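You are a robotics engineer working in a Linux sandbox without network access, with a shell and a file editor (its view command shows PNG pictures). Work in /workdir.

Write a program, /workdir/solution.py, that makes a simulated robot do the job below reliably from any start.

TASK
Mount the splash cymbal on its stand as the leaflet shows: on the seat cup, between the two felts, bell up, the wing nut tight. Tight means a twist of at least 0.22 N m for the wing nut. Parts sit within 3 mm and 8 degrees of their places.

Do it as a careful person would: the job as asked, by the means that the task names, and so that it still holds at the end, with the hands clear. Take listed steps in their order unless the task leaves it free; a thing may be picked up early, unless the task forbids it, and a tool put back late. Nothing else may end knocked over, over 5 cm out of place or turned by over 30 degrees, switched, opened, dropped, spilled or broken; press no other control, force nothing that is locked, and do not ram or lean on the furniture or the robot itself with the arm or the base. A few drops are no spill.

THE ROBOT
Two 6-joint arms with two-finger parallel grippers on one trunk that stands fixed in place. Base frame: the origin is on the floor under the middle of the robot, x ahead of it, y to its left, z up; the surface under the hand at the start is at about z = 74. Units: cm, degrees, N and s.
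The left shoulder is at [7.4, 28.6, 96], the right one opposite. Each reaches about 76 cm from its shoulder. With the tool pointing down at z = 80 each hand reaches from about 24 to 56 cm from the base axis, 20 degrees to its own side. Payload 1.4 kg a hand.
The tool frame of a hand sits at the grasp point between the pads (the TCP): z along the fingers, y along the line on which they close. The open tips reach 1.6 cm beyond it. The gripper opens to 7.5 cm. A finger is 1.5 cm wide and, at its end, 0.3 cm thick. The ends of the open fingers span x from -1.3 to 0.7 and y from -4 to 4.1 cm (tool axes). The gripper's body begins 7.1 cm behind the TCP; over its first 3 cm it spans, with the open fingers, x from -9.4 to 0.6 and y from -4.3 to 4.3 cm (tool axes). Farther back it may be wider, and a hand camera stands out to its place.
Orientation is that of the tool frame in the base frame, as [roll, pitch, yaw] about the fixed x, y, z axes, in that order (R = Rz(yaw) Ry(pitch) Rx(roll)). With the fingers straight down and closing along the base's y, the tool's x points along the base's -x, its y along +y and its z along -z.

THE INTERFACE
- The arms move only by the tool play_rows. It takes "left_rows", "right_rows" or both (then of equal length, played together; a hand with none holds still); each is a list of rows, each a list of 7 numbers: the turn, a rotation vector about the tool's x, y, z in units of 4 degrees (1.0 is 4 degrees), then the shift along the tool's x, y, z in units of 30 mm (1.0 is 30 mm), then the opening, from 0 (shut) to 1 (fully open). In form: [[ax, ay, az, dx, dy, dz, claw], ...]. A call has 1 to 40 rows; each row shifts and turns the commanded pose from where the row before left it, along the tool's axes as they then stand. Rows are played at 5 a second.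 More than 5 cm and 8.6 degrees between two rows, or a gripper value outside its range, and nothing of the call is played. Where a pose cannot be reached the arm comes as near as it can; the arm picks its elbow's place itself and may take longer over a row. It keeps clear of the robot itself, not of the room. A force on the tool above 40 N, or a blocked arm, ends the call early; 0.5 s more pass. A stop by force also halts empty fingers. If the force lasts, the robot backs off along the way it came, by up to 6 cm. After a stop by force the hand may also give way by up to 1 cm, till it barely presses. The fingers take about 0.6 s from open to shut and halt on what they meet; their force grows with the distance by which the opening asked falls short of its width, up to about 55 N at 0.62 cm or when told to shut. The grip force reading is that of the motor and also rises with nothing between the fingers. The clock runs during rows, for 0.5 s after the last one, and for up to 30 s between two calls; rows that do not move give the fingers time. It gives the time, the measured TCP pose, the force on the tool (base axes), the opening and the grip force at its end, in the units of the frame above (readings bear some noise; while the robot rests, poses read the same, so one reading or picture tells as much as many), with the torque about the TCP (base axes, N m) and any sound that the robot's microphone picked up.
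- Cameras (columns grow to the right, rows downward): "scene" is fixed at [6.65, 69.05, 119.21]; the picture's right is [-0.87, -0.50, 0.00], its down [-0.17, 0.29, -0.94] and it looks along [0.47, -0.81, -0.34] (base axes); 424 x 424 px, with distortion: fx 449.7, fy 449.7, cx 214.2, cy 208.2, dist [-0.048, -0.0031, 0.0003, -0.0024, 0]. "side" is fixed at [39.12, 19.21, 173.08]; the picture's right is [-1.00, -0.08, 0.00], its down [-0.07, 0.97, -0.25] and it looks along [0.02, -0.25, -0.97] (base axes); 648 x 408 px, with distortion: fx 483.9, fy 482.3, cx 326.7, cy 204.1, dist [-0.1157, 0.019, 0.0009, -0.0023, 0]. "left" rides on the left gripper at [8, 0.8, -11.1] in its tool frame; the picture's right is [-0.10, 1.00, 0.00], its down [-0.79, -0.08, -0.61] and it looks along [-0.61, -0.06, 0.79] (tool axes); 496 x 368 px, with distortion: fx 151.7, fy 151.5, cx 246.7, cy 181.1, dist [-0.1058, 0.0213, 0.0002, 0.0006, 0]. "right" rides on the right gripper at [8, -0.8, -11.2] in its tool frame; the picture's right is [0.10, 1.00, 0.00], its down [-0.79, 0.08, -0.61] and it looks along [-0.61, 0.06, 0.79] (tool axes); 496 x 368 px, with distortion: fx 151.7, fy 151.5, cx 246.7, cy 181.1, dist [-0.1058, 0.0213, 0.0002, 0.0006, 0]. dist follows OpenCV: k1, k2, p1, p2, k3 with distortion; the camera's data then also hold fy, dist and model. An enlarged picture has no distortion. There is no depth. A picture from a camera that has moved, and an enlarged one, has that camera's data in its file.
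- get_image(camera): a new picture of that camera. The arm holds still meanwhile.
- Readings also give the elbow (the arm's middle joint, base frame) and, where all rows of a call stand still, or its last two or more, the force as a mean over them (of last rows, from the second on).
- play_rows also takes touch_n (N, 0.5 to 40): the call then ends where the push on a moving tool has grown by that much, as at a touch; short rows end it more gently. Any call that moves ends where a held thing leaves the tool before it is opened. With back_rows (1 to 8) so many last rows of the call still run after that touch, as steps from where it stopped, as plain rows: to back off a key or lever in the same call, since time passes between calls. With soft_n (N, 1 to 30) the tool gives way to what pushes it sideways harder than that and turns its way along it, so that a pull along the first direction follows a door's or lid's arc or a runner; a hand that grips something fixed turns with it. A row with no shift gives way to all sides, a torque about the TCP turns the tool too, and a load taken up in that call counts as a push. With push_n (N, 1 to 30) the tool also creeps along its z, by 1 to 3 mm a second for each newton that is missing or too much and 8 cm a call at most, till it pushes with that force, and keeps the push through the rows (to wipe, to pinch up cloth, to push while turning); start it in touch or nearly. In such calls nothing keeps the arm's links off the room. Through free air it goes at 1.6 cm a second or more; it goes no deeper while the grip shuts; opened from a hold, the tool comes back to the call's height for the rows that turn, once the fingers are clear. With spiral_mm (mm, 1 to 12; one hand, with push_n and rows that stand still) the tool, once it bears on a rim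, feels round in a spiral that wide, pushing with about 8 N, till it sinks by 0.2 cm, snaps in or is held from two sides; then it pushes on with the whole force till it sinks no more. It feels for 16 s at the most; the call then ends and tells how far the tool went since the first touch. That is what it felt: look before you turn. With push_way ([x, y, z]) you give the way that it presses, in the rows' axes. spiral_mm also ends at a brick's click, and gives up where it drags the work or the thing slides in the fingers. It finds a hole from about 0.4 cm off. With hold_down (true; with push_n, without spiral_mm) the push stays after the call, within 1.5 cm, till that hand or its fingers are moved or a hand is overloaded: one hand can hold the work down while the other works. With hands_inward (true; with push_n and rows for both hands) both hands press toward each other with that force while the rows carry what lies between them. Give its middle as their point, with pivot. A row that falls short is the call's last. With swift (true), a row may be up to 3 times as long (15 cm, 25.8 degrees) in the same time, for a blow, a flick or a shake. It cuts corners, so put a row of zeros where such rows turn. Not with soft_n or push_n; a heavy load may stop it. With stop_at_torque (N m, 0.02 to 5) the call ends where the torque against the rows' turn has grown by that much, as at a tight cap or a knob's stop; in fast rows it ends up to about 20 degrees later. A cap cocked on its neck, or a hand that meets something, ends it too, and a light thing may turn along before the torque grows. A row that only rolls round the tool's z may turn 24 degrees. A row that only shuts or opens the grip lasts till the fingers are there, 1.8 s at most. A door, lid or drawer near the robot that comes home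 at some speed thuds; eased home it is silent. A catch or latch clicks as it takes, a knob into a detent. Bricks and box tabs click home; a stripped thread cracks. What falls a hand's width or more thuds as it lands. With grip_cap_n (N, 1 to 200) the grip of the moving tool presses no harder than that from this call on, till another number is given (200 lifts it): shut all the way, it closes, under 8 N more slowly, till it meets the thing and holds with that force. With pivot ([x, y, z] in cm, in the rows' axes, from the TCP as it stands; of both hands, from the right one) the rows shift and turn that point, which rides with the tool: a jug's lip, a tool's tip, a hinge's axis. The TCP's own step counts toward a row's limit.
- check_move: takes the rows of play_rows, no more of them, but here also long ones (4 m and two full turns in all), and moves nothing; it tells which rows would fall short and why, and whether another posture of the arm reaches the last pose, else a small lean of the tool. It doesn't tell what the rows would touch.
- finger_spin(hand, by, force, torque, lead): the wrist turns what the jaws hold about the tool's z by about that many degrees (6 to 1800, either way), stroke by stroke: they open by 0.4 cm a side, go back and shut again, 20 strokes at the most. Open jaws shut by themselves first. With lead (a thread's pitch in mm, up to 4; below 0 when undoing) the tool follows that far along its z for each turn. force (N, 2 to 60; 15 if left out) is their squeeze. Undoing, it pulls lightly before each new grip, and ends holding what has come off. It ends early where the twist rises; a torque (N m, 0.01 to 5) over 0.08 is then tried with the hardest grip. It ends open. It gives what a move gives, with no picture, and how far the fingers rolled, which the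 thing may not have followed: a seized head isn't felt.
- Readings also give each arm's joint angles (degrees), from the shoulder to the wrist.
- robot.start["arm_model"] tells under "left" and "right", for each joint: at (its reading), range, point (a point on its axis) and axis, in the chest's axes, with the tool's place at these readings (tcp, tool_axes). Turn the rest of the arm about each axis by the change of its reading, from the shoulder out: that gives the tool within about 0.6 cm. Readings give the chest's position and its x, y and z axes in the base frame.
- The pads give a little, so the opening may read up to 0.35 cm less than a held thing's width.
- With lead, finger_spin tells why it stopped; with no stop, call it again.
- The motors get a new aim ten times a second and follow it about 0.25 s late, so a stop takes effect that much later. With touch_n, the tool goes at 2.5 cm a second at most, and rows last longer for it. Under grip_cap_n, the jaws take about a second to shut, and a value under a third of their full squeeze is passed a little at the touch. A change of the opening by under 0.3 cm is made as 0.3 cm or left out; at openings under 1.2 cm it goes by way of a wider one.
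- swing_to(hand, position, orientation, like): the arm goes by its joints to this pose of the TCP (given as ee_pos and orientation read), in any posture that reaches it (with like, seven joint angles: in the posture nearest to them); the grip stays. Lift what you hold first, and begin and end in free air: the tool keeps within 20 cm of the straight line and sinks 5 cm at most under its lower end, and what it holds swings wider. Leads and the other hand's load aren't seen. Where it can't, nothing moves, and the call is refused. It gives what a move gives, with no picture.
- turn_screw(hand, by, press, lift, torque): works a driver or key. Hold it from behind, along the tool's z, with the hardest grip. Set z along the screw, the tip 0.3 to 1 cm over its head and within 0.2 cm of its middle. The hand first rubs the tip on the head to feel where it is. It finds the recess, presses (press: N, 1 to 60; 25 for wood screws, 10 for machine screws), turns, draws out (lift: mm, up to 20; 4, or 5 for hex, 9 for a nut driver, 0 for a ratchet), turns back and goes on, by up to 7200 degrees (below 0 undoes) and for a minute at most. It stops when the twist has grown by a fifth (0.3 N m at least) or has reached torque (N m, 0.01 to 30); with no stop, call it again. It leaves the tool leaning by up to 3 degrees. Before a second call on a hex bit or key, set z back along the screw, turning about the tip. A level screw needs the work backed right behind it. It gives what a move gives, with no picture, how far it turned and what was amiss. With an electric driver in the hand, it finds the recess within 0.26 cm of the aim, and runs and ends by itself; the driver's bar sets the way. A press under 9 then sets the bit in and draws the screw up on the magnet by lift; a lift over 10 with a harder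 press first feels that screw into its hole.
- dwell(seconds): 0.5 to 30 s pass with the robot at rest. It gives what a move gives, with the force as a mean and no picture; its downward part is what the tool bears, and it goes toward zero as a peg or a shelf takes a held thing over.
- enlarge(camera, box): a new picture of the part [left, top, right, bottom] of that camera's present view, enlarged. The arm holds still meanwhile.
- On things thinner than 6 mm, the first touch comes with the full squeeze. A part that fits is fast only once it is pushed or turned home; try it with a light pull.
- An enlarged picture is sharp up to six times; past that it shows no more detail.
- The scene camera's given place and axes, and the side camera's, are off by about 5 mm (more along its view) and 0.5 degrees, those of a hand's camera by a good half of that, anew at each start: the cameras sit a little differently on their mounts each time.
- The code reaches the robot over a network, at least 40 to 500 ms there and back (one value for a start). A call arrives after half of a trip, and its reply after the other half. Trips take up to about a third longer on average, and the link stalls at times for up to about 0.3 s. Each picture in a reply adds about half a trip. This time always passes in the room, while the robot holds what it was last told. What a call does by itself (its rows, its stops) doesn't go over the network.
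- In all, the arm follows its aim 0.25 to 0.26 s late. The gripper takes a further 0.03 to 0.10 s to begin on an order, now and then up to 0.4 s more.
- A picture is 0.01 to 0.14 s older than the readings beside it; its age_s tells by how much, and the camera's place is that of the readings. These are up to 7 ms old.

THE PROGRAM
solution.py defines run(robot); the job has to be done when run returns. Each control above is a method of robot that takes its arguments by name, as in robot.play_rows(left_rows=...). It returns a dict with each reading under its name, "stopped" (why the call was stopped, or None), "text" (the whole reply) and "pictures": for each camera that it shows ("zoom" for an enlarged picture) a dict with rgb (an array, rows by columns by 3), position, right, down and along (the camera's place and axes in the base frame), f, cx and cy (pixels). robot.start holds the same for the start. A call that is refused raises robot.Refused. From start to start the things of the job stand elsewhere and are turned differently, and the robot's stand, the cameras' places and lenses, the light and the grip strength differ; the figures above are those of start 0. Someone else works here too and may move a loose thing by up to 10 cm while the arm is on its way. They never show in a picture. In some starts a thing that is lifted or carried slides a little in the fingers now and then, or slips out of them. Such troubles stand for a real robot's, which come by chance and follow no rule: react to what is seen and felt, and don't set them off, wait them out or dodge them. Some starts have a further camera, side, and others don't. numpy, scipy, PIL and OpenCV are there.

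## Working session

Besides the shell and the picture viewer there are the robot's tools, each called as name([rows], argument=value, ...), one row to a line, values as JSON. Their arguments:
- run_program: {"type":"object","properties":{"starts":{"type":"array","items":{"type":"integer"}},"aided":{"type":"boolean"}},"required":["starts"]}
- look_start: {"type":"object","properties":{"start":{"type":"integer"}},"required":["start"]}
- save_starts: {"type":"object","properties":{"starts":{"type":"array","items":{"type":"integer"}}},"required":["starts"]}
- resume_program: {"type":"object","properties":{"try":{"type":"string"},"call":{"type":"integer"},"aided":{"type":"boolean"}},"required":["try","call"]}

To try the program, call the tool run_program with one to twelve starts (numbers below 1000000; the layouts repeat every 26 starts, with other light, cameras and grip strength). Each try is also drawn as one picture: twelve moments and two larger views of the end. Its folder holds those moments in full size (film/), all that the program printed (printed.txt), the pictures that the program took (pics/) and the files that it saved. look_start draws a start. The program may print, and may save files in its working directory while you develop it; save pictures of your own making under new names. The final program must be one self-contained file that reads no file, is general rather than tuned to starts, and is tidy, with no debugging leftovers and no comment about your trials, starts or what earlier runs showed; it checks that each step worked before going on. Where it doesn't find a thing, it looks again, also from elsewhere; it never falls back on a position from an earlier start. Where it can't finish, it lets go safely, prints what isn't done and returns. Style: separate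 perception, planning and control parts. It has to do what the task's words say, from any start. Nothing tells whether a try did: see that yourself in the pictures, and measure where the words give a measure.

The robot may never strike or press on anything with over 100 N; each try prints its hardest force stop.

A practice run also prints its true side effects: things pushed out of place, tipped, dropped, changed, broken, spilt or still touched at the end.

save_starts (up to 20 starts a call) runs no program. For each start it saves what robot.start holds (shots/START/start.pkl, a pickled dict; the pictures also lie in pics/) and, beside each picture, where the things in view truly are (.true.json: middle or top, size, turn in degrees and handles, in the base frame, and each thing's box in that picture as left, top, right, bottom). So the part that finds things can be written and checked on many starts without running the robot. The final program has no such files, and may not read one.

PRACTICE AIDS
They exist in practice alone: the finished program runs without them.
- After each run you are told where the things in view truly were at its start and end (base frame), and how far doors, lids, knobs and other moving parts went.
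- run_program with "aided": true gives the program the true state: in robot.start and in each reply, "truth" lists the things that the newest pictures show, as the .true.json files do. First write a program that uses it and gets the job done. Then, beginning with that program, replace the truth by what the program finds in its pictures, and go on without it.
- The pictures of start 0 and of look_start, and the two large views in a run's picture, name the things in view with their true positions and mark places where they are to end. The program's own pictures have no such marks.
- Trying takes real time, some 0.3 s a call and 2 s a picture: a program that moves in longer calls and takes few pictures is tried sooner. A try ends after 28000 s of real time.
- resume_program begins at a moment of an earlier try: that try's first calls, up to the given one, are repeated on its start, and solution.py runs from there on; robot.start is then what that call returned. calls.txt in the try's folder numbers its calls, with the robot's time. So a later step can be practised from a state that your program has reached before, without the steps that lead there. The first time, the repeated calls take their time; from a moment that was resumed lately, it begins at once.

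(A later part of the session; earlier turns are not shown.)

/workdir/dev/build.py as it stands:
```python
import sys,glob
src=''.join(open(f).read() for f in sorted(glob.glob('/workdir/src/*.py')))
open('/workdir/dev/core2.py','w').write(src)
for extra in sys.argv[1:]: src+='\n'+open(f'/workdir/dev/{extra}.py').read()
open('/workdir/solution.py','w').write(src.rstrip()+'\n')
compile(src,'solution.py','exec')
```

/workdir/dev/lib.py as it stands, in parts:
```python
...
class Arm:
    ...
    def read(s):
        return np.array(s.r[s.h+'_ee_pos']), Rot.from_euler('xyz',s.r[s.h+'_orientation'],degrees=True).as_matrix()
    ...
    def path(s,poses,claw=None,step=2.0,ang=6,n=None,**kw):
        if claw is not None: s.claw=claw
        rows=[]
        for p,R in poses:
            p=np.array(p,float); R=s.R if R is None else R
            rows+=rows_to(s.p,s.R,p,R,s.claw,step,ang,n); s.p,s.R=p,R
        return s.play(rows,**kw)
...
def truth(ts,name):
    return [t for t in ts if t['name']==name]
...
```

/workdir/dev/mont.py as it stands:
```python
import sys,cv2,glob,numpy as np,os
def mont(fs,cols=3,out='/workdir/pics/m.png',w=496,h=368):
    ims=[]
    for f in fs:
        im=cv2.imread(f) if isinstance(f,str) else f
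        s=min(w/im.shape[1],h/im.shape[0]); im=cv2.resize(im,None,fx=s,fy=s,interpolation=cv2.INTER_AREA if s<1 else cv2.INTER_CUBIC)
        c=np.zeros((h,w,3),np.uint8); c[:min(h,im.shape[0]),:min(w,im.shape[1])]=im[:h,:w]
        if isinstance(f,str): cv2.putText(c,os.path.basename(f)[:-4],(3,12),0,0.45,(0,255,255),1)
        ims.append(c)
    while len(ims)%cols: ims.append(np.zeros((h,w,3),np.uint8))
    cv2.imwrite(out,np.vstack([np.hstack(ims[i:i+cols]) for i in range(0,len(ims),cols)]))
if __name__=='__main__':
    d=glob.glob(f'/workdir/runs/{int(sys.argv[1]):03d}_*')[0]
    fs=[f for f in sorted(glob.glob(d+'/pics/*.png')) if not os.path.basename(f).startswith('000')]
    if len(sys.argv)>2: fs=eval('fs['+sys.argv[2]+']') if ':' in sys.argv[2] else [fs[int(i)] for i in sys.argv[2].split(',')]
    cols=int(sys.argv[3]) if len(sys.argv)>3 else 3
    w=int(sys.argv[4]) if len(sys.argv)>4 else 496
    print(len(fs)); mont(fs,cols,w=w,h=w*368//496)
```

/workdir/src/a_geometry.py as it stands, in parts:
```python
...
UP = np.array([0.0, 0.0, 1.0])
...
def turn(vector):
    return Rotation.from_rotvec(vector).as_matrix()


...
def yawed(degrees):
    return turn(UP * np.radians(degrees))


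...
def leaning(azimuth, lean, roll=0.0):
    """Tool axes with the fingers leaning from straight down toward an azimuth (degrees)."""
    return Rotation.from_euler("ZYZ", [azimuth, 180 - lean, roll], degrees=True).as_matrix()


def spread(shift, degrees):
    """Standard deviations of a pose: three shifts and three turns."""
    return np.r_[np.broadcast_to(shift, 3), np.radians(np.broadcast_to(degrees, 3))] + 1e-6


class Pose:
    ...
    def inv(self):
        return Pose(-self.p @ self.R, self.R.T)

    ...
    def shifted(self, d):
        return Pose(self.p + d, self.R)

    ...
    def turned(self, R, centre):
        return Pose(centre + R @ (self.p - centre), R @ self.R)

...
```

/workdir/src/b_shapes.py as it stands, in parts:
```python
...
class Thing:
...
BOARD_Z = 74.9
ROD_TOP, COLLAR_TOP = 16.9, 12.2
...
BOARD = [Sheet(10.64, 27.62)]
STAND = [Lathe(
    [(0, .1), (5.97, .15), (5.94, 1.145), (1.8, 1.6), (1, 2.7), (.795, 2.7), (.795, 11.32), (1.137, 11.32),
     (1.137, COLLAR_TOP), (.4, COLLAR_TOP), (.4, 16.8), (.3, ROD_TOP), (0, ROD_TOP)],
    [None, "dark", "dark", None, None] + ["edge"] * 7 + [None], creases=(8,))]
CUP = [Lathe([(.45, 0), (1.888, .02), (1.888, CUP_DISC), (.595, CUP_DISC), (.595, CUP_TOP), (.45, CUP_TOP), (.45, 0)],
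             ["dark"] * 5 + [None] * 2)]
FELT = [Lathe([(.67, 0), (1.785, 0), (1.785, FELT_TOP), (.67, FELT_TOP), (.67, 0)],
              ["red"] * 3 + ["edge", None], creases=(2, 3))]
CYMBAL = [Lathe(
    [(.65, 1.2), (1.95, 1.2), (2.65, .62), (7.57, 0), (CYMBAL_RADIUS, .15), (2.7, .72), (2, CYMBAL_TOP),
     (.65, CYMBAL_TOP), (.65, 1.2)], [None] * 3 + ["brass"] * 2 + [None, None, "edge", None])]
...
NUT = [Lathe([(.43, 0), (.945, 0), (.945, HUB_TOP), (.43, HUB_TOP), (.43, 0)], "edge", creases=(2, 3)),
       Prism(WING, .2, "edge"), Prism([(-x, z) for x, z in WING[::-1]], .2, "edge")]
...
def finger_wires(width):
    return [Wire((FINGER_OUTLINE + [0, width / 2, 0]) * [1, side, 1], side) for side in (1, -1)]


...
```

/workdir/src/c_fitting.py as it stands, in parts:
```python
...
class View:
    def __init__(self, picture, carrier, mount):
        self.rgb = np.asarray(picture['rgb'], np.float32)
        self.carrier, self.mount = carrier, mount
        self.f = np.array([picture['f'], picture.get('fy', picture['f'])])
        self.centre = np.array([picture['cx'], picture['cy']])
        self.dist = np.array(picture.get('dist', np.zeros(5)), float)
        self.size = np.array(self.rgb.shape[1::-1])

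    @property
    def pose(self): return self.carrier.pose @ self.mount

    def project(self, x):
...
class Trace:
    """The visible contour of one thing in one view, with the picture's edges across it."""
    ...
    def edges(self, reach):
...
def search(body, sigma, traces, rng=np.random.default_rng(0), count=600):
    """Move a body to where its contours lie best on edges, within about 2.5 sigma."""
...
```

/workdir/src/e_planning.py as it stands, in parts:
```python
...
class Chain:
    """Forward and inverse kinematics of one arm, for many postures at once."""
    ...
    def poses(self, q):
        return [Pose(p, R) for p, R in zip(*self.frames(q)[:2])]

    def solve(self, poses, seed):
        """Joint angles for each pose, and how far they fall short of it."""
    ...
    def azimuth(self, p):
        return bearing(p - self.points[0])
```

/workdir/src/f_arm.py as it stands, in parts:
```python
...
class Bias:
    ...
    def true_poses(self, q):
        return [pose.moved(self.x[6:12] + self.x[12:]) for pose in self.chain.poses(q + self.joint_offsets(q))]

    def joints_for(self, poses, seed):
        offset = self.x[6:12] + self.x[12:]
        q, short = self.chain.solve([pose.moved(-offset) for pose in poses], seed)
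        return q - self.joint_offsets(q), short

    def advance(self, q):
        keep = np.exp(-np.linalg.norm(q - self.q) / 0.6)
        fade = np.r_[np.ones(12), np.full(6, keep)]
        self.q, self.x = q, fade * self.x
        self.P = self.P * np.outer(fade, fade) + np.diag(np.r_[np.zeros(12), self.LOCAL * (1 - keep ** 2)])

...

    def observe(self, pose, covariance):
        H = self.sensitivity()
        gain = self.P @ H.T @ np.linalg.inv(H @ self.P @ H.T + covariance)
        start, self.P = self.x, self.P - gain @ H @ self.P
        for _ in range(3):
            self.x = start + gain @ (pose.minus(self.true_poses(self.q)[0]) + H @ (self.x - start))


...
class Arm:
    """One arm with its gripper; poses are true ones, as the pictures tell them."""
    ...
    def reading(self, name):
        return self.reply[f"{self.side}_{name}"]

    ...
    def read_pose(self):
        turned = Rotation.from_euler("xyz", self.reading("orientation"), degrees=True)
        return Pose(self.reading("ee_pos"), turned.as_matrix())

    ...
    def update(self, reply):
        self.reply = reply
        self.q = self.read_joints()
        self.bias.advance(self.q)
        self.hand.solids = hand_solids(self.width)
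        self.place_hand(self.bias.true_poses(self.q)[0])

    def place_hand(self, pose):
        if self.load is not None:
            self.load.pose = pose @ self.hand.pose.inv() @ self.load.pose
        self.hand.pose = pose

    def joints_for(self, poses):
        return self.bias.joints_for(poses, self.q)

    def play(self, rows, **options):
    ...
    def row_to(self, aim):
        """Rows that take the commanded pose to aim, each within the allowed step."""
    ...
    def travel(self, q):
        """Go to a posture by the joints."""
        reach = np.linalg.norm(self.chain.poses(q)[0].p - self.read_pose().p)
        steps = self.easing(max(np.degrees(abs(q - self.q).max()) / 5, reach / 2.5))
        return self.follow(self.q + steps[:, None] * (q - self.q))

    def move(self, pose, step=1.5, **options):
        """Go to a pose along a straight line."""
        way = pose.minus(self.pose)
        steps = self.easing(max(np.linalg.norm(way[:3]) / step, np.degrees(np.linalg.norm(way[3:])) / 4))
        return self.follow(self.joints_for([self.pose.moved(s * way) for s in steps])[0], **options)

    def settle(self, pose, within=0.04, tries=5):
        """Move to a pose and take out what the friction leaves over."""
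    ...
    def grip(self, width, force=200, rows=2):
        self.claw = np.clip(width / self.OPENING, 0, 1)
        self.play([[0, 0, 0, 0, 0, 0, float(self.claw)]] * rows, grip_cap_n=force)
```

run_program(starts=[0,1], aided=true)

```text
start 0: the program ran to its end; ended at 118 s after 84 calls; force stops 0; side effects: none; picture: runs/007_start0/film.png
truly, at the start (base frame, cm): seat cup middle [40.5, -15.5, 76.7], turned -90.0 degrees; cymbal felt middle [50.0, -15.5, 75.5], turned -90.0 degrees; splash cymbal middle [45.0, 15.0, 80.4], turned -90.0 degrees; cymbal felt middle [47.8, -22.2, 75.5], turned -54.0 degrees; wing nut middle [40.0, -24.0, 76.1], turned -65.0 degrees; cymbal stand middle [45.0, -3.0, 83.3], turned -90.0 degrees; grey parts board middle [45.0, -3.0, 77.8], turned -90.0 degrees
truly, at the end (base frame, cm): seat cup middle [40.5, -15.5, 76.7], turned -90.0 degrees; cymbal felt middle [50.0, -15.5, 75.5], turned -90.0 degrees; splash cymbal middle [45.0, 15.0, 80.4], turned -90.0 degrees; cymbal felt middle [47.8, -22.2, 75.5], turned -54.0 degrees; wing nut middle [40.0, -24.0, 76.1], turned -65.0 degrees; cymbal stand middle [45.0, -3.0, 83.3], turned -90.0 degrees; grey parts board middle [45.0, -3.0, 77.8], turned -90.0 degrees; leaflet middle [72.9, 7.7, 87.3], turned -91.0 degrees
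 -0.16] 0.38 [-0.08 -0.01 -0.12] 0.11 [ 0.07  0.04 -0.07]
[ 1.38  0.99 -0.78] 0.03 [0.11 0.14 0.12] 0.34 [ 0.01 -0.02  0.03] 0.14 [-0.11  0.02 -0.04]
[-0.36 -0.1  -0.03] 0.54 [-0.04 -0.06 -0.06] 0.33 [-0.06 -0.03  0.06] 0.15 [-0.01 -0.02  0.05]
[-0.13 -0.03 -0.01] 0.14 [-0.15  0.01 -0.01] 0.10 [-0.12  0.04 -0.07] 0.11 [-0.09 -0.   -0.05]
[-0.82 -0.55 -0.37] 0.11 [ 0.11 -0.06 -0.05] 0.17 [ 0.04 -0.05  0.02] 0.11 [ 0.03 -0.03  0.01]
[ 0.11  0.18 -0.02] 0.35 [-0.15 -0.02 -0.02] 0.31 [-0.09  0.03  0.03] 0.11 [0.1 0.  0. ]
[ 0.17 -0.03  0.02] 0.23 [ 0.14 -0.    0.02] 0.21 [ 0.05 -0.    0.09] 0.39 [-0.05  0.02  0.  ]
[[-0.07 -0.19 -0.05 -0.08  0.08  0.01]
 [ 0.18  0.54  0.62  0.38  0.23  0.43]]
[-0.08  0.09 -0.33] 0.36 [-0.07 -0.06  0.13] 0.29 [0.01 0.12 0.15] 0.25 [0.07 0.04 0.13]
[ 0.25  0.06 -0.02] 0.17 [-0.17 -0.14 -0.3 ] 0.81 [0.25 0.05 0.34] 0.72 [-0.18 -0.07 -0.27]
[-0.22 -0.09 -0.26] 0.56 [ 0.09 -0.07  0.14] 0.31 [0.11 0.06 0.1 ] 0.44 [0.1  0.01 0.09]
[-0.91 -0.2  -0.07] 0.27 [-0.13  0.03 -0.05] 0.23 [-0.    0.02 -0.03] 0.07 [ 0.03 -0.03 -0.03]
[0.14 0.01 0.05] 0.18 [0.03 0.   0.09] 0.26 [0.02 0.12 0.02] 0.18 [-0.06 -0.06 -0.07]
[-0.1  -0.06 -0.03] 0.10 [-0.08 -0.06 -0.07] 0.22 [0.08 0.02 0.09] 0.19 [ 0.07 -0.01  0.12]
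[ 1.57 -1.27  1.63] 0.12 [ 0.11 -0.16 -0.1 ] 0.13 [-0.01 -0.14  0.02] 0.28 [ 0.03 -0.04  0.05]
[0.3  0.12 0.1 ] 0.11 [ 0.02 -0.07 -0.05] 0.22 [ 0.02 -0.    0.06] 0.21 [-0.04  0.04 -0.  ]
[-0.05  0.11  0.1 ] 0.23 [0.12 0.07 0.15] 0.41 [-0.11 -0.13 -0.18] 0.31 [-0.08  0.08 -0.04]
[[-0.19 -0.17 -0.02  0.15 -0.08 -0.11]
 [ 0.12  0.63  0.47  0.35  0.12  0.36]]
[ 0.1  -0.04 -0.04] 0.33 [-0.02 -0.02  0.07] 0.30 [0.08 0.04 0.01] 0.29 [-0.   -0.06 -0.04]
[0.36 0.2  0.03] 0.20 [0.28 0.12 0.17] 0.25 [-0.11  0.03  0.04] 0.29 [-0.05  0.04  0.02]
[-0.11  0.04  0.05] 0.27 [-0.1   0.04 -0.04] 0.20 [-0.15  0.02 -0.16] 0.33 [0.09 0.08 0.05]
[-1.19  0.48  0.48] 0.29 [-0.05  0.06  0.07] 0.22 [-0.    0.07  0.03] 0.22 [0.02 0.08 0.03]
[ 0.16 -0.16 -0.1 ] 0.22 [-0.12  0.04 -0.18] 0.50 [0.03 0.01 0.06] 0.32 [-0.02 -0.06 -0.16]
[-0.04 -0.12 -0.07] 0.29 [0.14 0.02 0.11] 0.29 [0.06 0.04 0.11] 0.29 [ 0.01  0.   -0.02]
[-0.49  0.33 -0.27] 0.32 [-0.11  0.02 -0.22] 0.39 [ 0.1  -0.14  0.11] 0.36 [0.1  0.03 0.18]
[0.42 0.3  0.3 ] 0.10 [-0.13 -0.02 -0.05] 0.24 [-0.02 -0.   -0.03] 0.04 [-0.02 -0.01 -0.03]
[-0.13 -0.01  0.01] 0.04 [ 0.05 -0.02 -0.03] 0.05 [0.06 0.11 0.01] 0.25 [ 0.01 -0.02  0.04]
[[-0.04 -0.11 -0.04 -0.    0.01  0.02]
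 [ 0.19  0.58  0.48  0.27  0.21  0.32]]

start 1: the program ran to its end; ended at 111 s after 84 calls; force stops 0; side effects: none; picture: runs/007_start1/film.png
truly, at the start (base frame, cm): seat cup middle [45.5, -15.5, 76.7], turned -90.0 degrees; cymbal felt middle [55.1, -17.3, 75.5], turned 28.0 degrees; splash cymbal middle [50.0, 15.0, 80.4], turned -90.0 degrees; cymbal felt middle [54.0, -24.0, 75.5], turned -90.0 degrees; wing nut middle [45.0, -24.0, 76.1], turned -65.0 degrees; cymbal stand middle [50.0, -3.0, 83.3], turned -90.0 degrees; grey parts board middle [50.0, -3.0, 77.8], turned -90.0 degrees
truly, at the end (base frame, cm): seat cup middle [45.5, -15.5, 76.7], turned -90.0 degrees; cymbal felt middle [55.1, -17.3, 75.5], turned 28.0 degrees; splash cymbal middle [50.0, 15.0, 80.4], turned -90.0 degrees; cymbal felt middle [54.0, -24.0, 75.5], turned -90.0 degrees; wing nut middle [45.0, -24.0, 76.1], turned -65.0 degrees; cymbal stand middle [50.0, -3.0, 83.3], turned -90.0 degrees; grey parts board middle [50.0, -3.0, 77.8], turned -90.0 degrees; leaflet middle [76.8, 2.6, 87.3], turned -91.0 degrees
9 -0.03] 0.25 [-0.01 -0.02 -0.07]
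[ 1.3   0.93 -0.78] 0.25 [ 0.24 -0.06  0.08] 0.31 [0.12 0.03 0.07] 0.40 [-0.03 -0.05 -0.02]
[-0.28 -0.17 -0.02] 0.10 [-0.19 -0.08 -0.03] 0.01 [-0.01  0.02  0.06] 0.13 [-0.    0.03  0.01]
[-0.12  0.02 -0.05] 0.10 [-0.04 -0.09 -0.05] 0.23 [-0.04  0.02  0.02] 0.27 [-0.02  0.04  0.02]
[-0.75 -0.51 -0.3 ] 0.10 [ 0.03  0.04 -0.01] 0.24 [0.04 0.06 0.03] 0.27 [-0.13  0.03 -0.07]
[-0.05  0.24 -0.1 ] 0.29 [-0.05  0.04 -0.06] 0.24 [-0.06  0.05 -0.06] 0.24 [-0.06  0.05 -0.06]
[ 0.    0.02 -0.04] 0.24 [-0.01  0.05  0.  ] 0.12 [-0.02  0.05 -0.01] 0.12 [-0.01 -0.   -0.01]
[[-0.02  0.08 -0.17  0.12 -0.01  0.1 ]
 [ 0.13  0.51  0.56  0.22  0.24  0.25]]
[0.07 0.11 0.03] 0.44 [ 0.01 -0.05  0.09] 0.34 [-0.02  0.02  0.11] 0.11 [ 0.02 -0.08  0.01]
[ 0.2  -0.06 -0.14] 0.17 [-0.17 -0.08 -0.33] 0.47 [ 0.02 -0.07  0.14] 0.22 [0.09 0.02 0.16]
[ 0.05 -0.    0.17] 0.25 [ 0.04  0.05 -0.  ] 0.25 [-0.03 -0.01 -0.02] 0.12 [-0.02 -0.   -0.01]
[-1.03 -0.21 -0.17] 0.23 [-0.06  0.05  0.17] 0.12 [0.08 0.08 0.2 ] 0.52 [-0.16 -0.22 -0.19]
[-0.05 -0.17 -0.12] 0.59 [-0.01  0.03 -0.05] 0.17 [ 0.1  -0.08 -0.1 ] 0.16 [ 0.05  0.05 -0.08]
[ 0.01  0.05 -0.04] 0.16 [0.02 0.08 0.01] 0.16 [ 0.07 -0.06  0.01] 0.16 [0.03 0.05 0.04]
[ 1.53 -1.21  1.55] 0.16 [ 0.05 -0.15 -0.04] 0.19 [ 0.04 -0.14 -0.05] 0.21 [0.01 0.01 0.02]
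[0.28 0.17 0.07] 0.22 [ 0.07  0.09 -0.08] 0.13 [-0.02 -0.07  0.05] 0.19 [-0.03 -0.02  0.02]
[-0.04  0.05  0.12] 0.10 [-0.01  0.01 -0.01] 0.04 [ 0.01 -0.03 -0.02] 0.08 [0.08 0.09 0.14]
[[-0.17 -0.   -0.25  0.17 -0.11 -0.  ]
 [ 0.13  0.56  0.37  0.22  0.3   0.25]]
[0.08 0.11 0.01] 0.54 [-0.04 -0.07  0.  ] 0.21 [-0.03  0.08 -0.08] 0.28 [ 0.07 -0.03 -0.  ]
[0.43 0.23 0.07] 0.11 [-0.04  0.08  0.02] 0.14 [-0.05  0.08  0.06] 0.08 [-0.09  0.04 -0.04]
[-0.15  0.04 -0.01] 0.27 [-0.09  0.02 -0.07] 0.10 [-0.09  0.   -0.07] 0.03 [-0.07  0.   -0.06]
[-1.36  0.4   0.37] 0.03 [ 0.03 -0.07  0.08] 0.43 [0.16 0.04 0.06] 0.18 [0.07 0.03 0.01]
[ 0.21 -0.21 -0.13] 0.15 [-0.25 -0.11 -0.15] 0.45 [0.26 0.02 0.07] 0.39 [ 0.03 -0.02  0.03]
[ 0.01 -0.08  0.11] 0.31 [0.21 0.   0.15] 0.26 [ 0.03 -0.01 -0.04] 0.27 [-0.14 -0.07 -0.08]
[-0.64  0.26 -0.34] 0.31 [-0.17  0.08  0.03] 0.30 [ 0.09 -0.04  0.04] 0.23 [-0.16  0.01 -0.19]
[ 0.16  0.28 -0.06] 0.43 [0.14 0.03 0.17] 0.18 [-0.07  0.04 -0.01] 0.24 [-0.1   0.02 -0.16]
[-0.21  0.02 -0.12] 0.44 [-0.03 -0.06 -0.06] 0.26 [-0.05  0.03 -0.08] 0.21 [ 0.03 -0.1   0.01]
[[-0.02  0.02 -0.04  0.01  0.02  0.05]
 [ 0.17  0.57  0.52  0.43  0.26  0.27]]
```

```bash
cd /workdir; python3 - <<'E'
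import pickle,numpy as np
np.set_printoptions(precision=2,suppress=True,linewidth=200,sign='+',floatmode='fixed')
L=pickle.load(open('runs/007_start0/log.pkl','rb'))
for j in (0,1,2,3):
    print('joint',j)
    print(' | '.join(f"w{np.degrees(e['goal']-e['q0'])[j]:+.2f} m{np.degrees(e['q']-e['q0'])[j]:+.2f} l{np.degrees(e['aim']-e['q'])[j]:+.2f}" for e in L[28:56]))
E
python3 -c "import matplotlib; print(matplotlib.__version__)"
```

```text
joint 0
w+19.69 m+19.52 l+0.27 | w+0.17 m+0.30 l+0.10 | w-0.13 m-0.27 l-0.06 | w+0.14 m+0.15 l+0.19 | w-0.11 m-0.15 l-0.08 | w+0.04 m+0.19 l+0.05 | w-0.15 m-0.22 l-0.06 | w+0.07 m+0.25 l-0.02 | w-0.18 m-0.22 l-0.08 | w+0.04 m+0.15 l+0.00 | w+0.37 m+0.27 l+0.17 | w+0.10 m+0.10 l+0.11 | w-0.00 m-0.00 l+0.11 | w-0.02 m+0.02 l+0.09 | w-0.05 m-0.18 l+0.03 | w+0.14 m+0.16 l+0.11 | w-0.01 m-0.02 l+0.13 | w+0.01 m+0.11 l+0.03 | w-0.09 m-0.03 l-0.13 | w-2.73 m-2.44 l-0.38 | w-0.29 m-0.10 l-0.42 | w-0.19 m-0.09 l-0.41 | w-0.08 m+0.02 l-0.43 | w-0.10 m-0.12 l-0.34 | w+0.02 m-0.04 l-0.30 | w+0.17 m+0.10 l-0.03 | w+0.07 m+0.13 l-0.13 | w-0.06 m-0.22 l-0.20
joint 1
w+26.21 m+26.08 l+0.48 | w+0.13 m+0.21 l+0.40 | w-0.07 m-0.03 l-0.70 | w-0.05 m-0.11 l-0.63 | w+0.45 m+0.23 l+0.65 | w+0.22 m+0.26 l+0.55 | w-0.04 m-0.06 l-0.59 | w-0.09 m-0.06 l-0.65 | w-0.04 m+0.06 l-0.74 | w-0.10 m-0.09 l-0.71 | w-2.16 m-1.85 l-1.01 | w-0.31 m-0.32 l-0.92 | w+0.02 m+0.07 l-0.99 | w+0.19 m+0.07 l+0.41 | w+0.12 m+0.04 l+0.45 | w+0.08 m+0.17 l+0.32 | w-0.17 m-0.14 l-0.98 | w-0.04 m-0.10 l-0.90 | w+0.07 m+0.05 l+0.40 | w+1.45 m+1.32 l+0.52 | w+0.12 m+0.06 l+0.56 | w+0.06 m+0.06 l+0.54 | w+0.71 m+0.68 l+0.57 | w+0.03 m+0.10 l+0.47 | w-0.07 m-0.19 l-0.71 | w+0.17 m+0.15 l+0.55 | w+0.02 m+0.14 l+0.42 | w-0.12 m-0.09 l-0.81
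joint 2
w-26.99 m-27.48 l-0.17 | w+0.50 m+0.77 l+0.69 | w-0.27 m-0.06 l-0.47 | w-0.21 m+0.14 l-0.74 | w-0.54 m-0.63 l-0.47 | w+0.09 m+0.61 l+0.12 | w-0.52 m-0.92 l-0.25 | w+0.54 m+0.76 l+0.19 | w-0.22 m-0.26 l-0.44 | w+0.04 m+0.14 l+0.18 | w+3.13 m+2.57 l+0.79 | w+0.56 m+0.52 l+0.65 | w+0.04 m-0.12 l+0.79 | w-0.32 m+0.06 l-0.50 | w-0.39 m-0.28 l-0.47 | w-0.10 m-0.36 l-0.17 | w+0.26 m+0.13 l+0.80 | w+0.14 m+0.38 l+0.50 | w-0.25 m+0.01 l-0.60 | w-5.59 m-5.63 l-0.44 | w+0.04 m+0.27 l+0.36 | w-0.23 m-0.13 l-0.62 | w-1.19 m-1.24 l-0.52 | w+0.05 m+0.04 l+0.42 | w+0.01 m+0.23 l+0.20 | w-0.51 m-0.24 l-0.87 | w-0.27 m-0.73 l-0.29 | w+0.47 m+0.36 l+0.50
joint 3
w-6.54 m-6.10 l-0.91 | w-0.44 m-0.95 l-0.35 | w+0.51 m+0.46 l+0.27 | w+0.05 m-0.12 l+0.43 | w-0.04 m-0.53 l-0.04 | w+0.49 m+0.56 l+0.37 | w-0.07 m-0.13 l-0.23 | w+0.05 m-0.09 l+0.56 | w+0.14 m+0.48 l+0.14 | w-0.35 m-0.24 l-0.43 | w-1.16 m-0.81 l-0.72 | w-0.35 m-0.30 l-0.63 | w-0.05 m+0.14 l-0.80 | w+0.05 m-0.32 l+0.45 | w+0.36 m+0.43 l+0.22 | w-0.07 m-0.01 l-0.67 | w+0.01 m-0.10 l-0.58 | w+0.11 m+0.04 l+0.33 | w+0.07 m-0.06 l+0.43 | w+3.95 m+4.02 l+0.27 | w-0.08 m-0.53 l-0.17 | w+0.45 m+0.36 l+0.50 | w+0.45 m+0.45 l+0.47 | w+0.00 m+0.05 l+0.41 | w-0.05 m-0.33 l-0.03 | w+0.53 m+0.59 l+0.48 | w-0.06 m+0.00 l-0.23 | w-0.07 m-0.07 l-0.19Traceback (most recent call last):
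  File "<string>", line 1, in <module>
    import matplotlib; print(matplotlib.__version__)
    ^^^^^^^^^^^^^^^^^
ModuleNotFoundError: No module named 'matplotlib'
```

```bash
cd /workdir; cat > dev/x_motion.py <<'E'
import pickle
np.set_printoptions(precision=2,suppress=True,linewidth=170)
def run(robot):
    a=Arm(robot,'right'); rng=np.random.default_rng(0); log={}
    P=Pose([45,-8,97],leaning(25,32))
    a.travel(a.joints_for([P])[0][0])
    def go(qs): a.play([r for p in a.chain.poses(np.array(qs)) for r in a.row_to(p)]); return np.r_[np.degrees(a.q),a.read_pose().p,np.array(a.reading('joint angles'))[Chain.JOINTS]]
    q0=a.q.copy(); b=a.friction.band
    def dith(q,n=12,hi=1.4,lo=.6): return [q+b*A*s for A,s in zip(np.linspace(hi,lo,n),np.tile([1,-1],n))]+[q,q]
    go(dith(q0))
    for j in (0,1,2,3):
        out=[]
        for s in np.r_[np.arange(1,9),np.arange(7,-9,-1),np.arange(-7,1)]:
            q=q0.copy(); q[j]+=s*b[j]/4; out.append(np.r_[np.degrees(s*b[j]/4),go([q,q])])
        log[j]=np.array(out); go(dith(q0))
    for name,f in dict(d1=lambda q:dith(q),d2=lambda q:[x for x in dith(q) for _ in(0,1)],d3=lambda q:dith(q,24,1.2,.3)).items():
        out=[]
        for k in range(12):
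            T=a.chain.poses(q0)[0].shifted(rng.normal(size=3)*.15); q=a.chain.solve([T],q0)[0][0]
            r=go(f(q)); out.append(np.r_[r[:6]-np.degrees(q),r[6:9]-T.p])
        log[name]=np.array(out)
    pickle.dump((np.degrees(q0),log),open('log.pkl','wb'))
E
python3 dev/build.py x_motion
```

```text
(no output)
```

run_program(starts=[0])

```text
start 0: the program ran to its end; ended at 352 s after 170 calls; force stops 0; side effects: none; picture: runs/008_start0/film.png
truly, at the start (base frame, cm): seat cup middle [40.5, -15.5, 76.7], turned -90.0 degrees; cymbal felt middle [50.0, -15.5, 75.5], turned -90.0 degrees; splash cymbal middle [45.0, 15.0, 80.4], turned -90.0 degrees; cymbal felt middle [47.8, -22.2, 75.5], turned -54.0 degrees; wing nut middle [40.0, -24.0, 76.1], turned -65.0 degrees; cymbal stand middle [45.0, -3.0, 83.3], turned -90.0 degrees; grey parts board middle [45.0, -3.0, 77.8], turned -90.0 degrees
truly, at the end (base frame, cm): seat cup middle [40.5, -15.5, 76.7], turned -90.0 degrees; cymbal felt middle [50.0, -15.5, 75.5], turned -90.0 degrees; splash cymbal middle [45.0, 15.0, 80.4], turned -90.0 degrees; cymbal felt middle [47.8, -22.2, 75.5], turned -54.0 degrees; wing nut middle [40.0, -24.0, 76.1], turned -65.0 degrees; cymbal stand middle [45.0, -3.0, 83.3], turned -90.0 degrees; grey parts board middle [45.0, -3.0, 77.8], turned -90.0 degrees; leaflet middle [72.9, 7.7, 87.3], turned -91.0 degrees
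```

```bash
cd /workdir; python3 - <<'E'
import pickle,numpy as np
np.set_printoptions(precision=2,suppress=True,linewidth=250,sign='+',floatmode='fixed')
q0,L=pickle.load(open('runs/008_start0/log.pkl','rb'))
for j in range(4):
    print(j,'cmd',L[j][:,0]); print('  got',L[j][:,1+j]-q0[j]); print('  others sd',L[j][:,1:7].std(0))
for k in('d1','d2','d3'): print(k,L[k].mean(0),L[k].std(0))
E
```

```text
0 cmd [+0.06 +0.12 +0.19 +0.25 +0.31 +0.38 +0.44 +0.50 +0.44 +0.38 +0.31 +0.25 +0.19 +0.12 +0.06 +0.00 -0.06 -0.12 -0.19 -0.25 -0.31 -0.38 -0.44 -0.50 -0.44 -0.38 -0.31 -0.25 -0.19 -0.12 -0.06 +0.00]
  got [+0.10 +0.10 +0.17 +0.16 +0.17 +0.31 +0.32 +0.32 +0.34 +0.34 +0.32 +0.32 +0.27 +0.27 +0.20 +0.11 +0.06 +0.04 +0.02 +0.02 +0.00 +0.00 -0.09 -0.11 -0.13 -0.11 -0.11 -0.02 -0.02 -0.02 -0.02 +0.01]
  others sd [+0.15 +0.05 +0.09 +0.13 +0.04 +0.02]
1 cmd [+0.17 +0.35 +0.52 +0.70 +0.88 +1.05 +1.22 +1.40 +1.22 +1.05 +0.88 +0.70 +0.52 +0.35 +0.17 +0.00 -0.17 -0.35 -0.52 -0.70 -0.88 -1.05 -1.22 -1.40 -1.22 -1.05 -0.88 -0.70 -0.52 -0.35 -0.17 +0.00]
  got [+0.23 +0.33 +0.29 +0.29 +0.31 +0.67 +0.76 +0.67 +0.67 +0.74 +0.72 +0.70 +0.70 +0.69 +0.63 +0.62 +0.62 +0.55 +0.37 +0.34 +0.33 +0.25 -0.06 -0.05 -0.13 -0.15 -0.14 -0.14 -0.10 -0.08 -0.11 -0.12]
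  others sd [+0.04 +0.33 +0.06 +0.11 +0.04 +0.03]
2 cmd [+0.15 +0.30 +0.45 +0.60 +0.75 +0.90 +1.05 +1.20 +1.05 +0.90 +0.75 +0.60 +0.45 +0.30 +0.15 +0.00 -0.15 -0.30 -0.45 -0.60 -0.75 -0.90 -1.05 -1.20 -1.05 -0.90 -0.75 -0.60 -0.45 -0.30 -0.15 +0.00]
  got [+0.24 +0.10 +0.27 +0.22 +0.22 +0.32 +0.71 +0.72 +0.72 +0.71 +0.71 +0.66 +0.65 +0.40 +0.31 +0.25 +0.09 +0.05 -0.59 -0.51 -0.80 -0.75 -0.79 -1.07 -1.03 -1.03 -1.02 -0.82 -0.85 -0.85 -0.78 -0.37]
  others sd [+0.04 +0.03 +0.64 +0.10 +0.04 +0.03]
3 cmd [+0.11 +0.23 +0.34 +0.45 +0.56 +0.68 +0.79 +0.90 +0.79 +0.68 +0.56 +0.45 +0.34 +0.23 +0.11 +0.00 -0.11 -0.23 -0.34 -0.45 -0.56 -0.68 -0.79 -0.90 -0.79 -0.68 -0.56 -0.45 -0.34 -0.23 -0.11 +0.00]
  got [+0.09 +0.11 +0.11 +0.09 +0.07 +0.09 +0.85 +0.68 +0.72 +0.65 +0.65 +0.66 +0.68 +0.71 +0.07 +0.07 +0.07 +0.10 +0.10 +0.12 -0.57 -0.57 -0.56 -0.54 -0.53 -0.51 -0.51 -0.43 -0.45 -0.45 -0.43 +0.12]
  others sd [+0.04 +0.04 +0.09 +0.46 +0.05 +0.03]
d1 [+0.05 +0.36 -0.26 +0.07 +0.07 -0.04 +0.07 +0.06 -0.12] [+0.07 +0.08 +0.13 +0.13 +0.07 +0.08 +0.06 +0.05 +0.09]
d2 [+0.04 +0.42 -0.47 +0.14 -0.06 -0.02 +0.10 +0.12 -0.05] [+0.08 +0.14 +0.29 +0.20 +0.07 +0.08 +0.08 +0.07 +0.14]
d3 [+0.07 +0.32 -0.35 +0.17 -0.04 -0.04 +0.04 +0.10 -0.06] [+0.12 +0.11 +0.19 +0.14 +0.08 +0.13 +0.06 +0.08 +0.09]
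```

```bash
cd /workdir/src
cat > d_scene.py <<'E'

# ======================================================================================
# Perception: the scene
# ======================================================================================

def wide_view(arm):
    return View(arm.robot.get_image(camera=arm.side)["pictures"][arm.side], arm.hand, arm.mount)


def enlarged_view(arm, wide, middle, half_width):
    half = np.maximum(half_width, wide.size[0] / 12) * wide.size / wide.size[0]
    half = np.minimum(half, wide.size / 2)
    middle = np.clip(middle, half, wide.size - half)
    box = [float(v) for v in (*(middle - half), *(middle + half))]
    return View(arm.robot.enlarge(camera=arm.side, box=box)["pictures"]["zoom"], arm.hand, arm.mount)


def close_view(arm, wide, point, radius):
    """An enlarged picture of a ball round a point."""
    rim = wide.project(point + radius * np.vstack([np.eye(3), -np.eye(3)]) @ wide.pose.R.T)
    middle = wide.project(point)
    return enlarged_view(arm, wide, middle, (abs(rim - middle).max(0) * wide.size[0] / wide.size).max())


def calibrate_camera(arm, wide):
    """Find where the hand's camera truly sits from the outline of the open fingers."""
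    view = enlarged_view(arm, wide, wide.project(arm.pose.out([-1, 0, 0])), wide.size[0] / 8)
    camera, fingers = Thing([], arm.mount), Thing(finger_wires(arm.OPENING), Pose())
    view.carrier, view.mount = camera, Pose()
    sigma = spread(0.25, 0.3)
    search(camera, sigma, [Trace(view, fingers)])
    traces, _ = refine({camera: (arm.mount, sigma)}, lambda: [Trace(view, fingers)], (6, 3, 2))
    if agreement(traces) < 0.5:
        return False
    arm.mount = wide.mount = camera.pose
    return True


def agreement(traces, thing=None):
    """The share of an outline that lies on edges."""
    good = [t.good for t in traces if thing in (None, t.thing)]
    return np.concatenate(good).mean() if good else 0.0


class Scene:
    """What is known of the things; the stand's foot is the reference for every other pose."""

    def __init__(self, arms):
        self.arms = arms
        self.board, self.stand = Thing(BOARD, Pose(), "board"), Thing(STAND, Pose(), "stand")
        self.parts = []

    @property
    def things(self):
        return [self.board, self.stand, *self.parts]

    def on_rod(self, height):
        return self.stand.pose.out([0, 0, height])

    def traces(self, views, things):
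        cover = self.things[1:] + [arm.hand for arm in self.arms]
        return [Trace(view, thing, [c for c in cover if c is not thing]) for view in views for thing in things]

    def register(self, arm, views):
        """Correct the hand's pose by the board and the stand."""
        guess, sigma = arm.pose, np.hypot(arm.bias.sigma(), spread(0.1, 0.15))
        landmarks = [self.board, self.stand]
        search(arm.hand, sigma, self.traces(views[:1], landmarks))
        traces, covariance = refine({arm.hand: (guess, 2 * sigma)}, lambda: self.traces(views, landmarks))
        seen, arm.hand.pose = arm.pose, guess
        if agreement(traces) < 0.4:
            return False
        arm.observe(seen, covariance)
        return True

    def look(self, arm, *closeups):
        """A wide picture and enlarged ones of (point, radius) pairs, with the hand registered."""
        wide = wide_view(arm)
        self.register(arm, [wide])
        return [wide] + [close_view(arm, wide, point, radius) for point, radius in closeups]

    def locate(self, thing, views, sigma):
        """Refine a thing's pose; gives the share of its outline that the pictures bear out."""
        guess = thing.pose
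        search(thing, sigma, self.traces(views, [thing]))
        traces, _ = refine({thing: (guess, 2 * sigma)}, lambda: self.traces(views, [thing]))
        return agreement(traces)

    def compare(self, part, sigma, views):
        """Fit a part and the hands that carry the views together, against the stand."""
        arms = [arm for arm in self.arms if any(view.carrier is arm.hand for view in views)]
        close = [view for view in views if view.enlarged]
        guesses = {arm.hand: (arm.pose, spread(0.15, 0.25)) for arm in arms}
        guesses[part] = (part.pose, 2 * sigma)
        for arm in arms:
            search(arm.hand, spread(0.06, 0.05), self.traces([v for v in close if v.carrier is arm.hand], [self.stand]))
        search(part, sigma, self.traces(close, [part]))
        traces, covariance = refine(
            guesses, lambda: self.traces(views, [self.board, self.stand]) + self.traces(close, [part]))
        for i, arm in enumerate(arms):
            arm.observe(arm.pose, covariance[6 * i:6 * i + 6, 6 * i:6 * i + 6])
        return agreement(traces, part)

E
python3 - <<'E'
s=open('f_arm.py').read()
s=s.replace('''    def joints_for(self, poses):
''','''    def observe(self, pose, covariance):
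        self.bias.observe(pose, covariance + np.diag(spread(0.005, 0.02) ** 2))
        self.place_hand(self.bias.true_poses(self.q)[0])

    def joints_for(self, poses):
''')
s=s.replace("keep = np.exp(-np.linalg.norm(q - self.q) / 0.6)","keep = np.exp(-np.linalg.norm(q - self.q) / 0.6 - 0.02)")
open('f_arm.py','w').write(s)
s=open('c_fitting.py').read()
s=s.replace("        self.size = np.array(self.rgb.shape[1::-1])\n","        self.size = np.array(self.rgb.shape[1::-1])\n        self.enlarged = not self.dist.any()\n")
open('c_fitting.py','w').write(s)
E
cat > ../dev/dbg.py <<'E'
# ---- development harness ----
import pickle, sys, os
np.set_printoptions(precision=2,suppress=True,linewidth=170)
class Spy:
    def __init__(s,robot): s.r=robot; s.start=robot.start; s.n=0; s.truth={}; s.Refused=robot.Refused; s.note(robot.start)
    def note(s,r):
        seen={}
        for t in r.get('truth') or []: seen.setdefault(t['name'],[]).append(t)
        s.truth.update(seen)
    def __getattr__(s,k):
        if k.startswith('__') or k=='r': raise AttributeError(k)
        f=getattr(s.r,k)
        def g(**kw):
            r=f(**kw); s.n+=1; s.note(r)
            if k not in('get_image','enlarge'):
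                extra=[l for l in r['text'].split('\n') if l and not l.startswith(('time_s','left_','right_','chest','right joints','left joints'))]
                if extra or r['stopped']: print('   !!',s.n,r['stopped'],str(extra)[:300])
            return r
        return g
    def __getstate__(s): return dict(n=s.n,truth=s.truth)
    def __setstate__(s,d): s.__dict__.update(d)
    def T(s,name): return ' '.join(f"{t['centre']} yaw{t['yaw']} tilt{t['tilt']}" for t in s.truth.get(name,[]))
def overlay(view, traces, scale=2):
    im = cv2.resize((255*(view.rgb[..., ::-1]/255)**.75).astype(np.uint8), None, fx=scale, fy=scale, interpolation=cv2.INTER_CUBIC)
    for t in traces:
        if t.view is not view: continue
        for u, g in zip(t.uv, getattr(t, 'good', np.ones(len(t.uv), bool))):
            cv2.circle(im, (int(((u[0] + .5) * scale - .5) * 16), int(((u[1] + .5) * scale - .5) * 16)), 7, (0, 255, 0) if g else (255, 0, 255), -1, cv2.LINE_AA, 4)
    return im
LAST=[]; NSAVE=[0]
_refine=refine
def refine(*a,**k):
    r=_refine(*a,**k); LAST[:]=r[0]; return r
def shot(tag,views=None,traces=None):
    traces=LAST if traces is None else traces
    views=views or list({id(t.view):t.view for t in traces}.values())
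    os.makedirs('ov',exist_ok=True)
    for v in views:
        NSAVE[0]+=1; cv2.imwrite(f'ov/{NSAVE[0]:03d}_{tag}.jpg',overlay(v,traces),[1,90])
Pose.__repr__=lambda s:f'{s.p} t{np.degrees(np.arcsin(s.R[:2,2]))}'
def state(a,tag=''):
    print(f'#{a.robot.n}',tag,a.side[0],a.pose.p,'lag',a.aim.p-a.read_pose().p,'F',a.reading('wrist_force'),'T',a.reading('torque'),'w',a.width,a.reading('grasp_force'))
class Pk(pickle.Pickler):
    def reducer_override(s,o):
        if isinstance(o,type) and globals().get(o.__name__) is o: return (eval,('__import__("builtins").DEVG["%s"]'%o.__name__,))
        return NotImplemented
import builtins; builtins.DEVG=globals()
def save(obj,spy,tag):
    for a in obj.arms: a.reply={k:v for k,v in a.reply.items() if k!='pictures'}
    Pk(open(f'state_{spy.n}_{tag}.pkl','wb')).dump(obj); print('saved',spy.n,tag)
def load(path,robot):
    obj=pickle.load(open(path,'rb')); spy=obj.arms[0].robot; spy.r=robot; spy.start=robot.start; spy.Refused=robot.Refused
    return obj,spy
E
cat > ../dev/x_cup.py <<'E'
def setup(robot):
    spy=Spy(robot); R,L=Arm(spy,'right'),Arm(spy,'left'); sc=Scene([R,L]); T=spy.truth
    def at(t,z): return Pose([*t['centre'][:2],z],yawed(t['yaw']))
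    sc.board.pose=sc.stand.pose=Pose([*T['cymbal stand'][0]['centre'][:2],BOARD_Z])
    sc.cup=Thing(CUP,at(T['seat cup'][0],BOARD_Z),'cup'); sc.nut=Thing(NUT,at(T['wing nut'][0],BOARD_Z),'nut')
    sc.felts=[Thing(FELT,at(t,BOARD_Z),'felt') for t in T['cymbal felt']]; sc.cymbal=Thing(CYMBAL,at(T['splash cymbal'][0],79.7),'cymbal')
    sc.parts=[sc.cup,sc.nut,*sc.felts,sc.cymbal]
    for a,s in((L,1),(R,-1)):
        goto(a,Pose([30,18*s,99],leaning(-10*s,18))); w=wide_view(a); print(calibrate_camera(a,w),sc.register(a,[w]),agreement(LAST)); state(a,'survey')
    return sc,spy
def goto(a,P):
    q,e=a.joints_for([P]); 
    if e[0]>.01: print('UNREACH',P,e)
    a.travel(q[0])
def pick(sc,a,part,local,az,lean,opening,force,tip=(0,0,1.0)):
    R=leaning(az,lean)
    G=lambda:Pose(part.pose.out(local)-R@tip,R)
    goto(a,G().shifted([0,0,16])); sc.look(a); a.grip(opening); a.move(G().shifted([0,0,4]))
    v=sc.look(a,(part.pose.p+UP,4)); p0=part.pose.p
    print('locate',sc.locate(part,v[1:],spread([.2,.2,.01],[.1,.1,3])),part.pose.p-p0); shot('loc')
    a.settle(G().shifted([0,0,1]),.15); a.settle(G(),.12); state(a,'at grasp'); print('  want',G().p)
    a.grip(0,force,3); state(a,'gripped'); a.load=part
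    a.move(a.pose.shifted([0,0,5])); state(a,'lifted')
def measure(sc,a,o,part,sg,tag,mid=1.):
    c=(part.pose.out([0,0,mid])+sc.on_rod(ROD_TOP-1))/2
    v=sc.look(a,(c,3.2))+(sc.look(o,(c,3.2)) if o else [])
    p0=part.pose; ag=sc.compare(part,sg,v); shot(tag,[x for x in v if x.enlarged])
    print(f'#{a.robot.n}',tag,f'ag {ag:.2f} rod {agreement(LAST,sc.stand):.2f}','rel',part.pose.p-sc.on_rod(ROD_TOP),'tilt',np.degrees(part.pose.R[:2,2]),'change',part.pose.p-p0.p,'| truth',a.robot.T({'cup':'seat cup','nut':'wing nut','felt':'cymbal felt','cymbal':'splash cymbal'}[part.name]))
def hand_for(a,part,p):
    n=part.pose.R[:,2]; H=a.pose.turned(turn(np.cross(n,UP)),part.pose.p)
    return H.shifted(p-part.pose.p)
def run(robot):
    sc,spy=setup(robot); R,L=sc.arms; top=sc.on_rod(ROD_TOP)
    goto(L,Pose(top+[0,17,3],leaning(-15,28))); sc.look(L); state(L,'obs')
    pick(sc,R,sc.cup,[0,0,2.5],R.chain.azimuth(sc.cup.pose.p),32,4,30)
    R.move(R.pose.shifted([0,0,16]))
    held=R.pose.inv()@sc.cup.pose
    H=Pose([0,0,0],leaning(25,32)); H.p=top+[0,0,2]-H.out(held.p)
    R.move(H); measure(sc,R,L,sc.cup,spread(.15,2),'above')
    R.settle(hand_for(R,sc.cup,top+[0,0,.8]),.08); measure(sc,R,None,sc.cup,spread(.03,.3),'own');measure(sc,R,L,sc.cup,spread(.03,.3),'both')
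    save(sc,spy,'cupabove')
    for z in (.4,-.4,-1.2,-2.5,-4.5):
        R.move(hand_for(R,sc.cup,top+[0,0,z]),free=z>0); state(R,f'z{z}'); print('   cup',sc.cup.pose.p-top)
        if z in(-1.2,-4.5): measure(sc,R,L,sc.cup,spread(.1,1),'in')
    R.grip(3); R.load=None; R.move(R.pose.shifted([0,0,6])); sc.cup.pose=Pose(sc.on_rod(COLLAR_TOP)); measure(sc,R,L,sc.cup,spread(.1,1),'done')
    save(sc,spy,'cupdone')
E
cd ..; python3 dev/build.py dbg x_cup
cat > dev/ov.py <<'E'
import sys,glob,os; sys.path.insert(0,'/workdir/dev')
from mont import mont
r=sys.argv[1].split('_'); d=sorted(glob.glob(f'/workdir/runs/{int(r[0]):03d}_'+(f'start{r[1]}' if len(r)>1 else '*')))[0]
fs=sorted(glob.glob(d+'/ov/*.jpg')); a=sys.argv[2] if len(sys.argv)>2 else ':'
print(len(fs))
if a[0].isalpha(): fs=[f for f in fs if a in os.path.basename(f)][-12:]
else: fs=eval('fs['+a+']') if ':' in a else [fs[int(i)] for i in a.split(',')]
cols=int(sys.argv[3]) if len(sys.argv)>3 else 3; w=int(sys.argv[4]) if len(sys.argv)>4 else 496
mont(fs,cols,w=w,h=w*368//496)
E
```

```text
(no output)
```

run_program(starts=[0], aided=true)

```text
start 0: the program ran to its end; ended at 59 s after 52 calls; force stops 0; side effects: none; picture: runs/009_start0/film.png
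truly, at the start (base frame, cm): seat cup middle [40.5, -15.5, 76.7], turned -90.0 degrees; cymbal felt middle [50.0, -15.5, 75.5], turned -90.0 degrees; splash cymbal middle [45.0, 15.0, 80.4], turned -90.0 degrees; cymbal felt middle [47.8, -22.2, 75.5], turned -54.0 degrees; wing nut middle [40.0, -24.0, 76.1], turned -65.0 degrees; cymbal stand middle [45.0, -3.0, 83.3], turned -90.0 degrees; grey parts board middle [45.0, -3.0, 77.8], turned -90.0 degrees
truly, at the end (base frame, cm): seat cup middle [45.0, -3.0, 88.9], turned -88.0 degrees; cymbal felt middle [50.0, -15.5, 75.5], turned -90.0 degrees; splash cymbal middle [45.0, 15.0, 80.4], turned -90.0 degrees; cymbal felt middle [47.8, -22.2, 75.5], turned -54.0 degrees; wing nut middle [40.0, -24.0, 76.1], turned -65.0 degrees; cymbal stand middle [45.0, -3.0, 83.3], turned -90.0 degrees; grey parts board middle [45.0, -3.0, 77.8], turned -90.0 degrees; leaflet middle [72.9, 7.7, 87.3], turned -91.0 degrees
False True 0.96
#3 survey l [29.12 18.04 99.12] lag [0.03 0.22 0.08] F [0.3, -1.2, 0.6] T [-0.01, 0.0, 0.02] w 7.49 0.0
False True 0.975
#6 survey r [ 29.77 -17.63  99.2 ] lag [-0.02 -0.08 -0.01] F [1.6, -0.4, 1.0] T [0.0, 0.04, -0.02] w 7.49 0.1
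#8 obs l [45.09 13.87 95.04] lag [ 0.55 -0.08 -0.04] F [-2.6, 0.4, -0.9] T [0.02, -0.03, 0.04] w 7.49 0.0
locate 0.981651376146789 [ 0.02 -0.    0.01]
#16 at grasp r [ 39.95 -15.71  78.34] lag [-0.17 -0.18 -0.49] F [0.2, -0.1, 1.1] T [-0.04, -0.01, -0.03] w 4.01 0.1
  want [ 40.03 -15.71  78.26]
#17 gripped r [ 39.94 -15.71  78.24] lag [-0.16 -0.18 -0.4 ] F [-0.2, -0.2, 2.0] T [-0.01, 0.01, 0.0] w 1.1 26.5
#18 lifted r [ 39.96 -15.76  82.93] lag [0.47 0.11 0.87] F [-0.9, 0.4, -0.4] T [0.01, -0.01, 0.0] w 1.1 27.2
#24 above ag 0.94 rod 0.83 rel [ 0.39 -0.49  1.76] tilt [-0.23  0.89] change [ 0.15 -0.24 -0.06] | truth [45.4, -3.5, 95.3] yaw-88.0 tilt1
#29 own ag 0.83 rod 0.82 rel [0.05 0.09 0.79] tilt [ 0.14 -0.1 ] change [ 0.03 -0.01 -0.01] | truth [45.0, -2.9, 94.3] yaw-88.0 tilt0
#33 both ag 0.90 rod 0.89 rel [0.04 0.09 0.81] tilt [ 0.1  -0.22] change [-0.01 -0.01  0.02] | truth [45.0, -2.9, 94.3] yaw-88.0 tilt0
saved 33 cupabove
#34 z0.4 r [44.34 -2.99 95.53] lag [-0.06  0.03  0.68] F [2.4, 1.3, 1.0] T [-0.01, 0.06, -0.03] w 1.1 26.7
   cup [0.03 0.04 0.38]
#35 z-0.4 r [44.49 -2.94 95.11] lag [-0.19 -0.1  -0.97] F [-1.6, -1.0, 2.7] T [-0.02, 0.0, -0.06] w 1.1 26.9
   cup [ 0.18  0.1  -0.03]
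#36 z-1.2 r [44.38 -2.95 95.02] lag [-0.19  0.04 -1.67] F [-0.9, -1.0, 6.5] T [-0.02, 0.02, -0.02] w 1.1 26.8
   cup [ 0.09  0.09 -0.12]
#40 in ag 0.87 rod 0.83 rel [ 0.08  0.09 -0.02] tilt [-0.33 -0.66] change [-0.02 -0.05  0.02] | truth [45.1, -2.9, 93.5] yaw-88.0 tilt1
#41 z-2.5 r [44.37 -2.98 93.06] lag [-0.14 -0.01 -1.04] F [0.1, 0.2, 1.7] T [-0.02, 0.06, -0.03] w 1.1 27.0
   cup [ 0.05  0.05 -2.07]
#42 z-4.5 r [44.36 -2.95 90.79] lag [-0.16 -0.04 -0.77] F [-0.4, 0.3, 0.9] T [-0.03, 0.06, -0.03] w 1.1 27.7
   cup [ 0.03  0.08 -4.34]
#46 in ag 0.85 rod 0.87 rel [-0.06 -0.03 -4.38] tilt [2.01 0.61] change [-0.08 -0.05 -0.08] | truth [45.0, -3.0, 89.2] yaw-88.0 tilt2
#52 done ag 0.89 rod 0.90 rel [-0.06 -0.03 -4.68] tilt [ 0.17 -0.07] change [-0.06 -0.03  0.02] | truth [45.0, -3.0, 88.9] yaw-88.0 tilt0
saved 52 cupdone
```

```bash
cd /workdir; sed -i 's/\* \[1, side, 1\], side) for side/* [1, side, 1], -side) for side/' src/b_shapes.py; python3 dev/ov.py 9 0,1,2,4,5,6,7,8,9 3 560
```

```text
12
```

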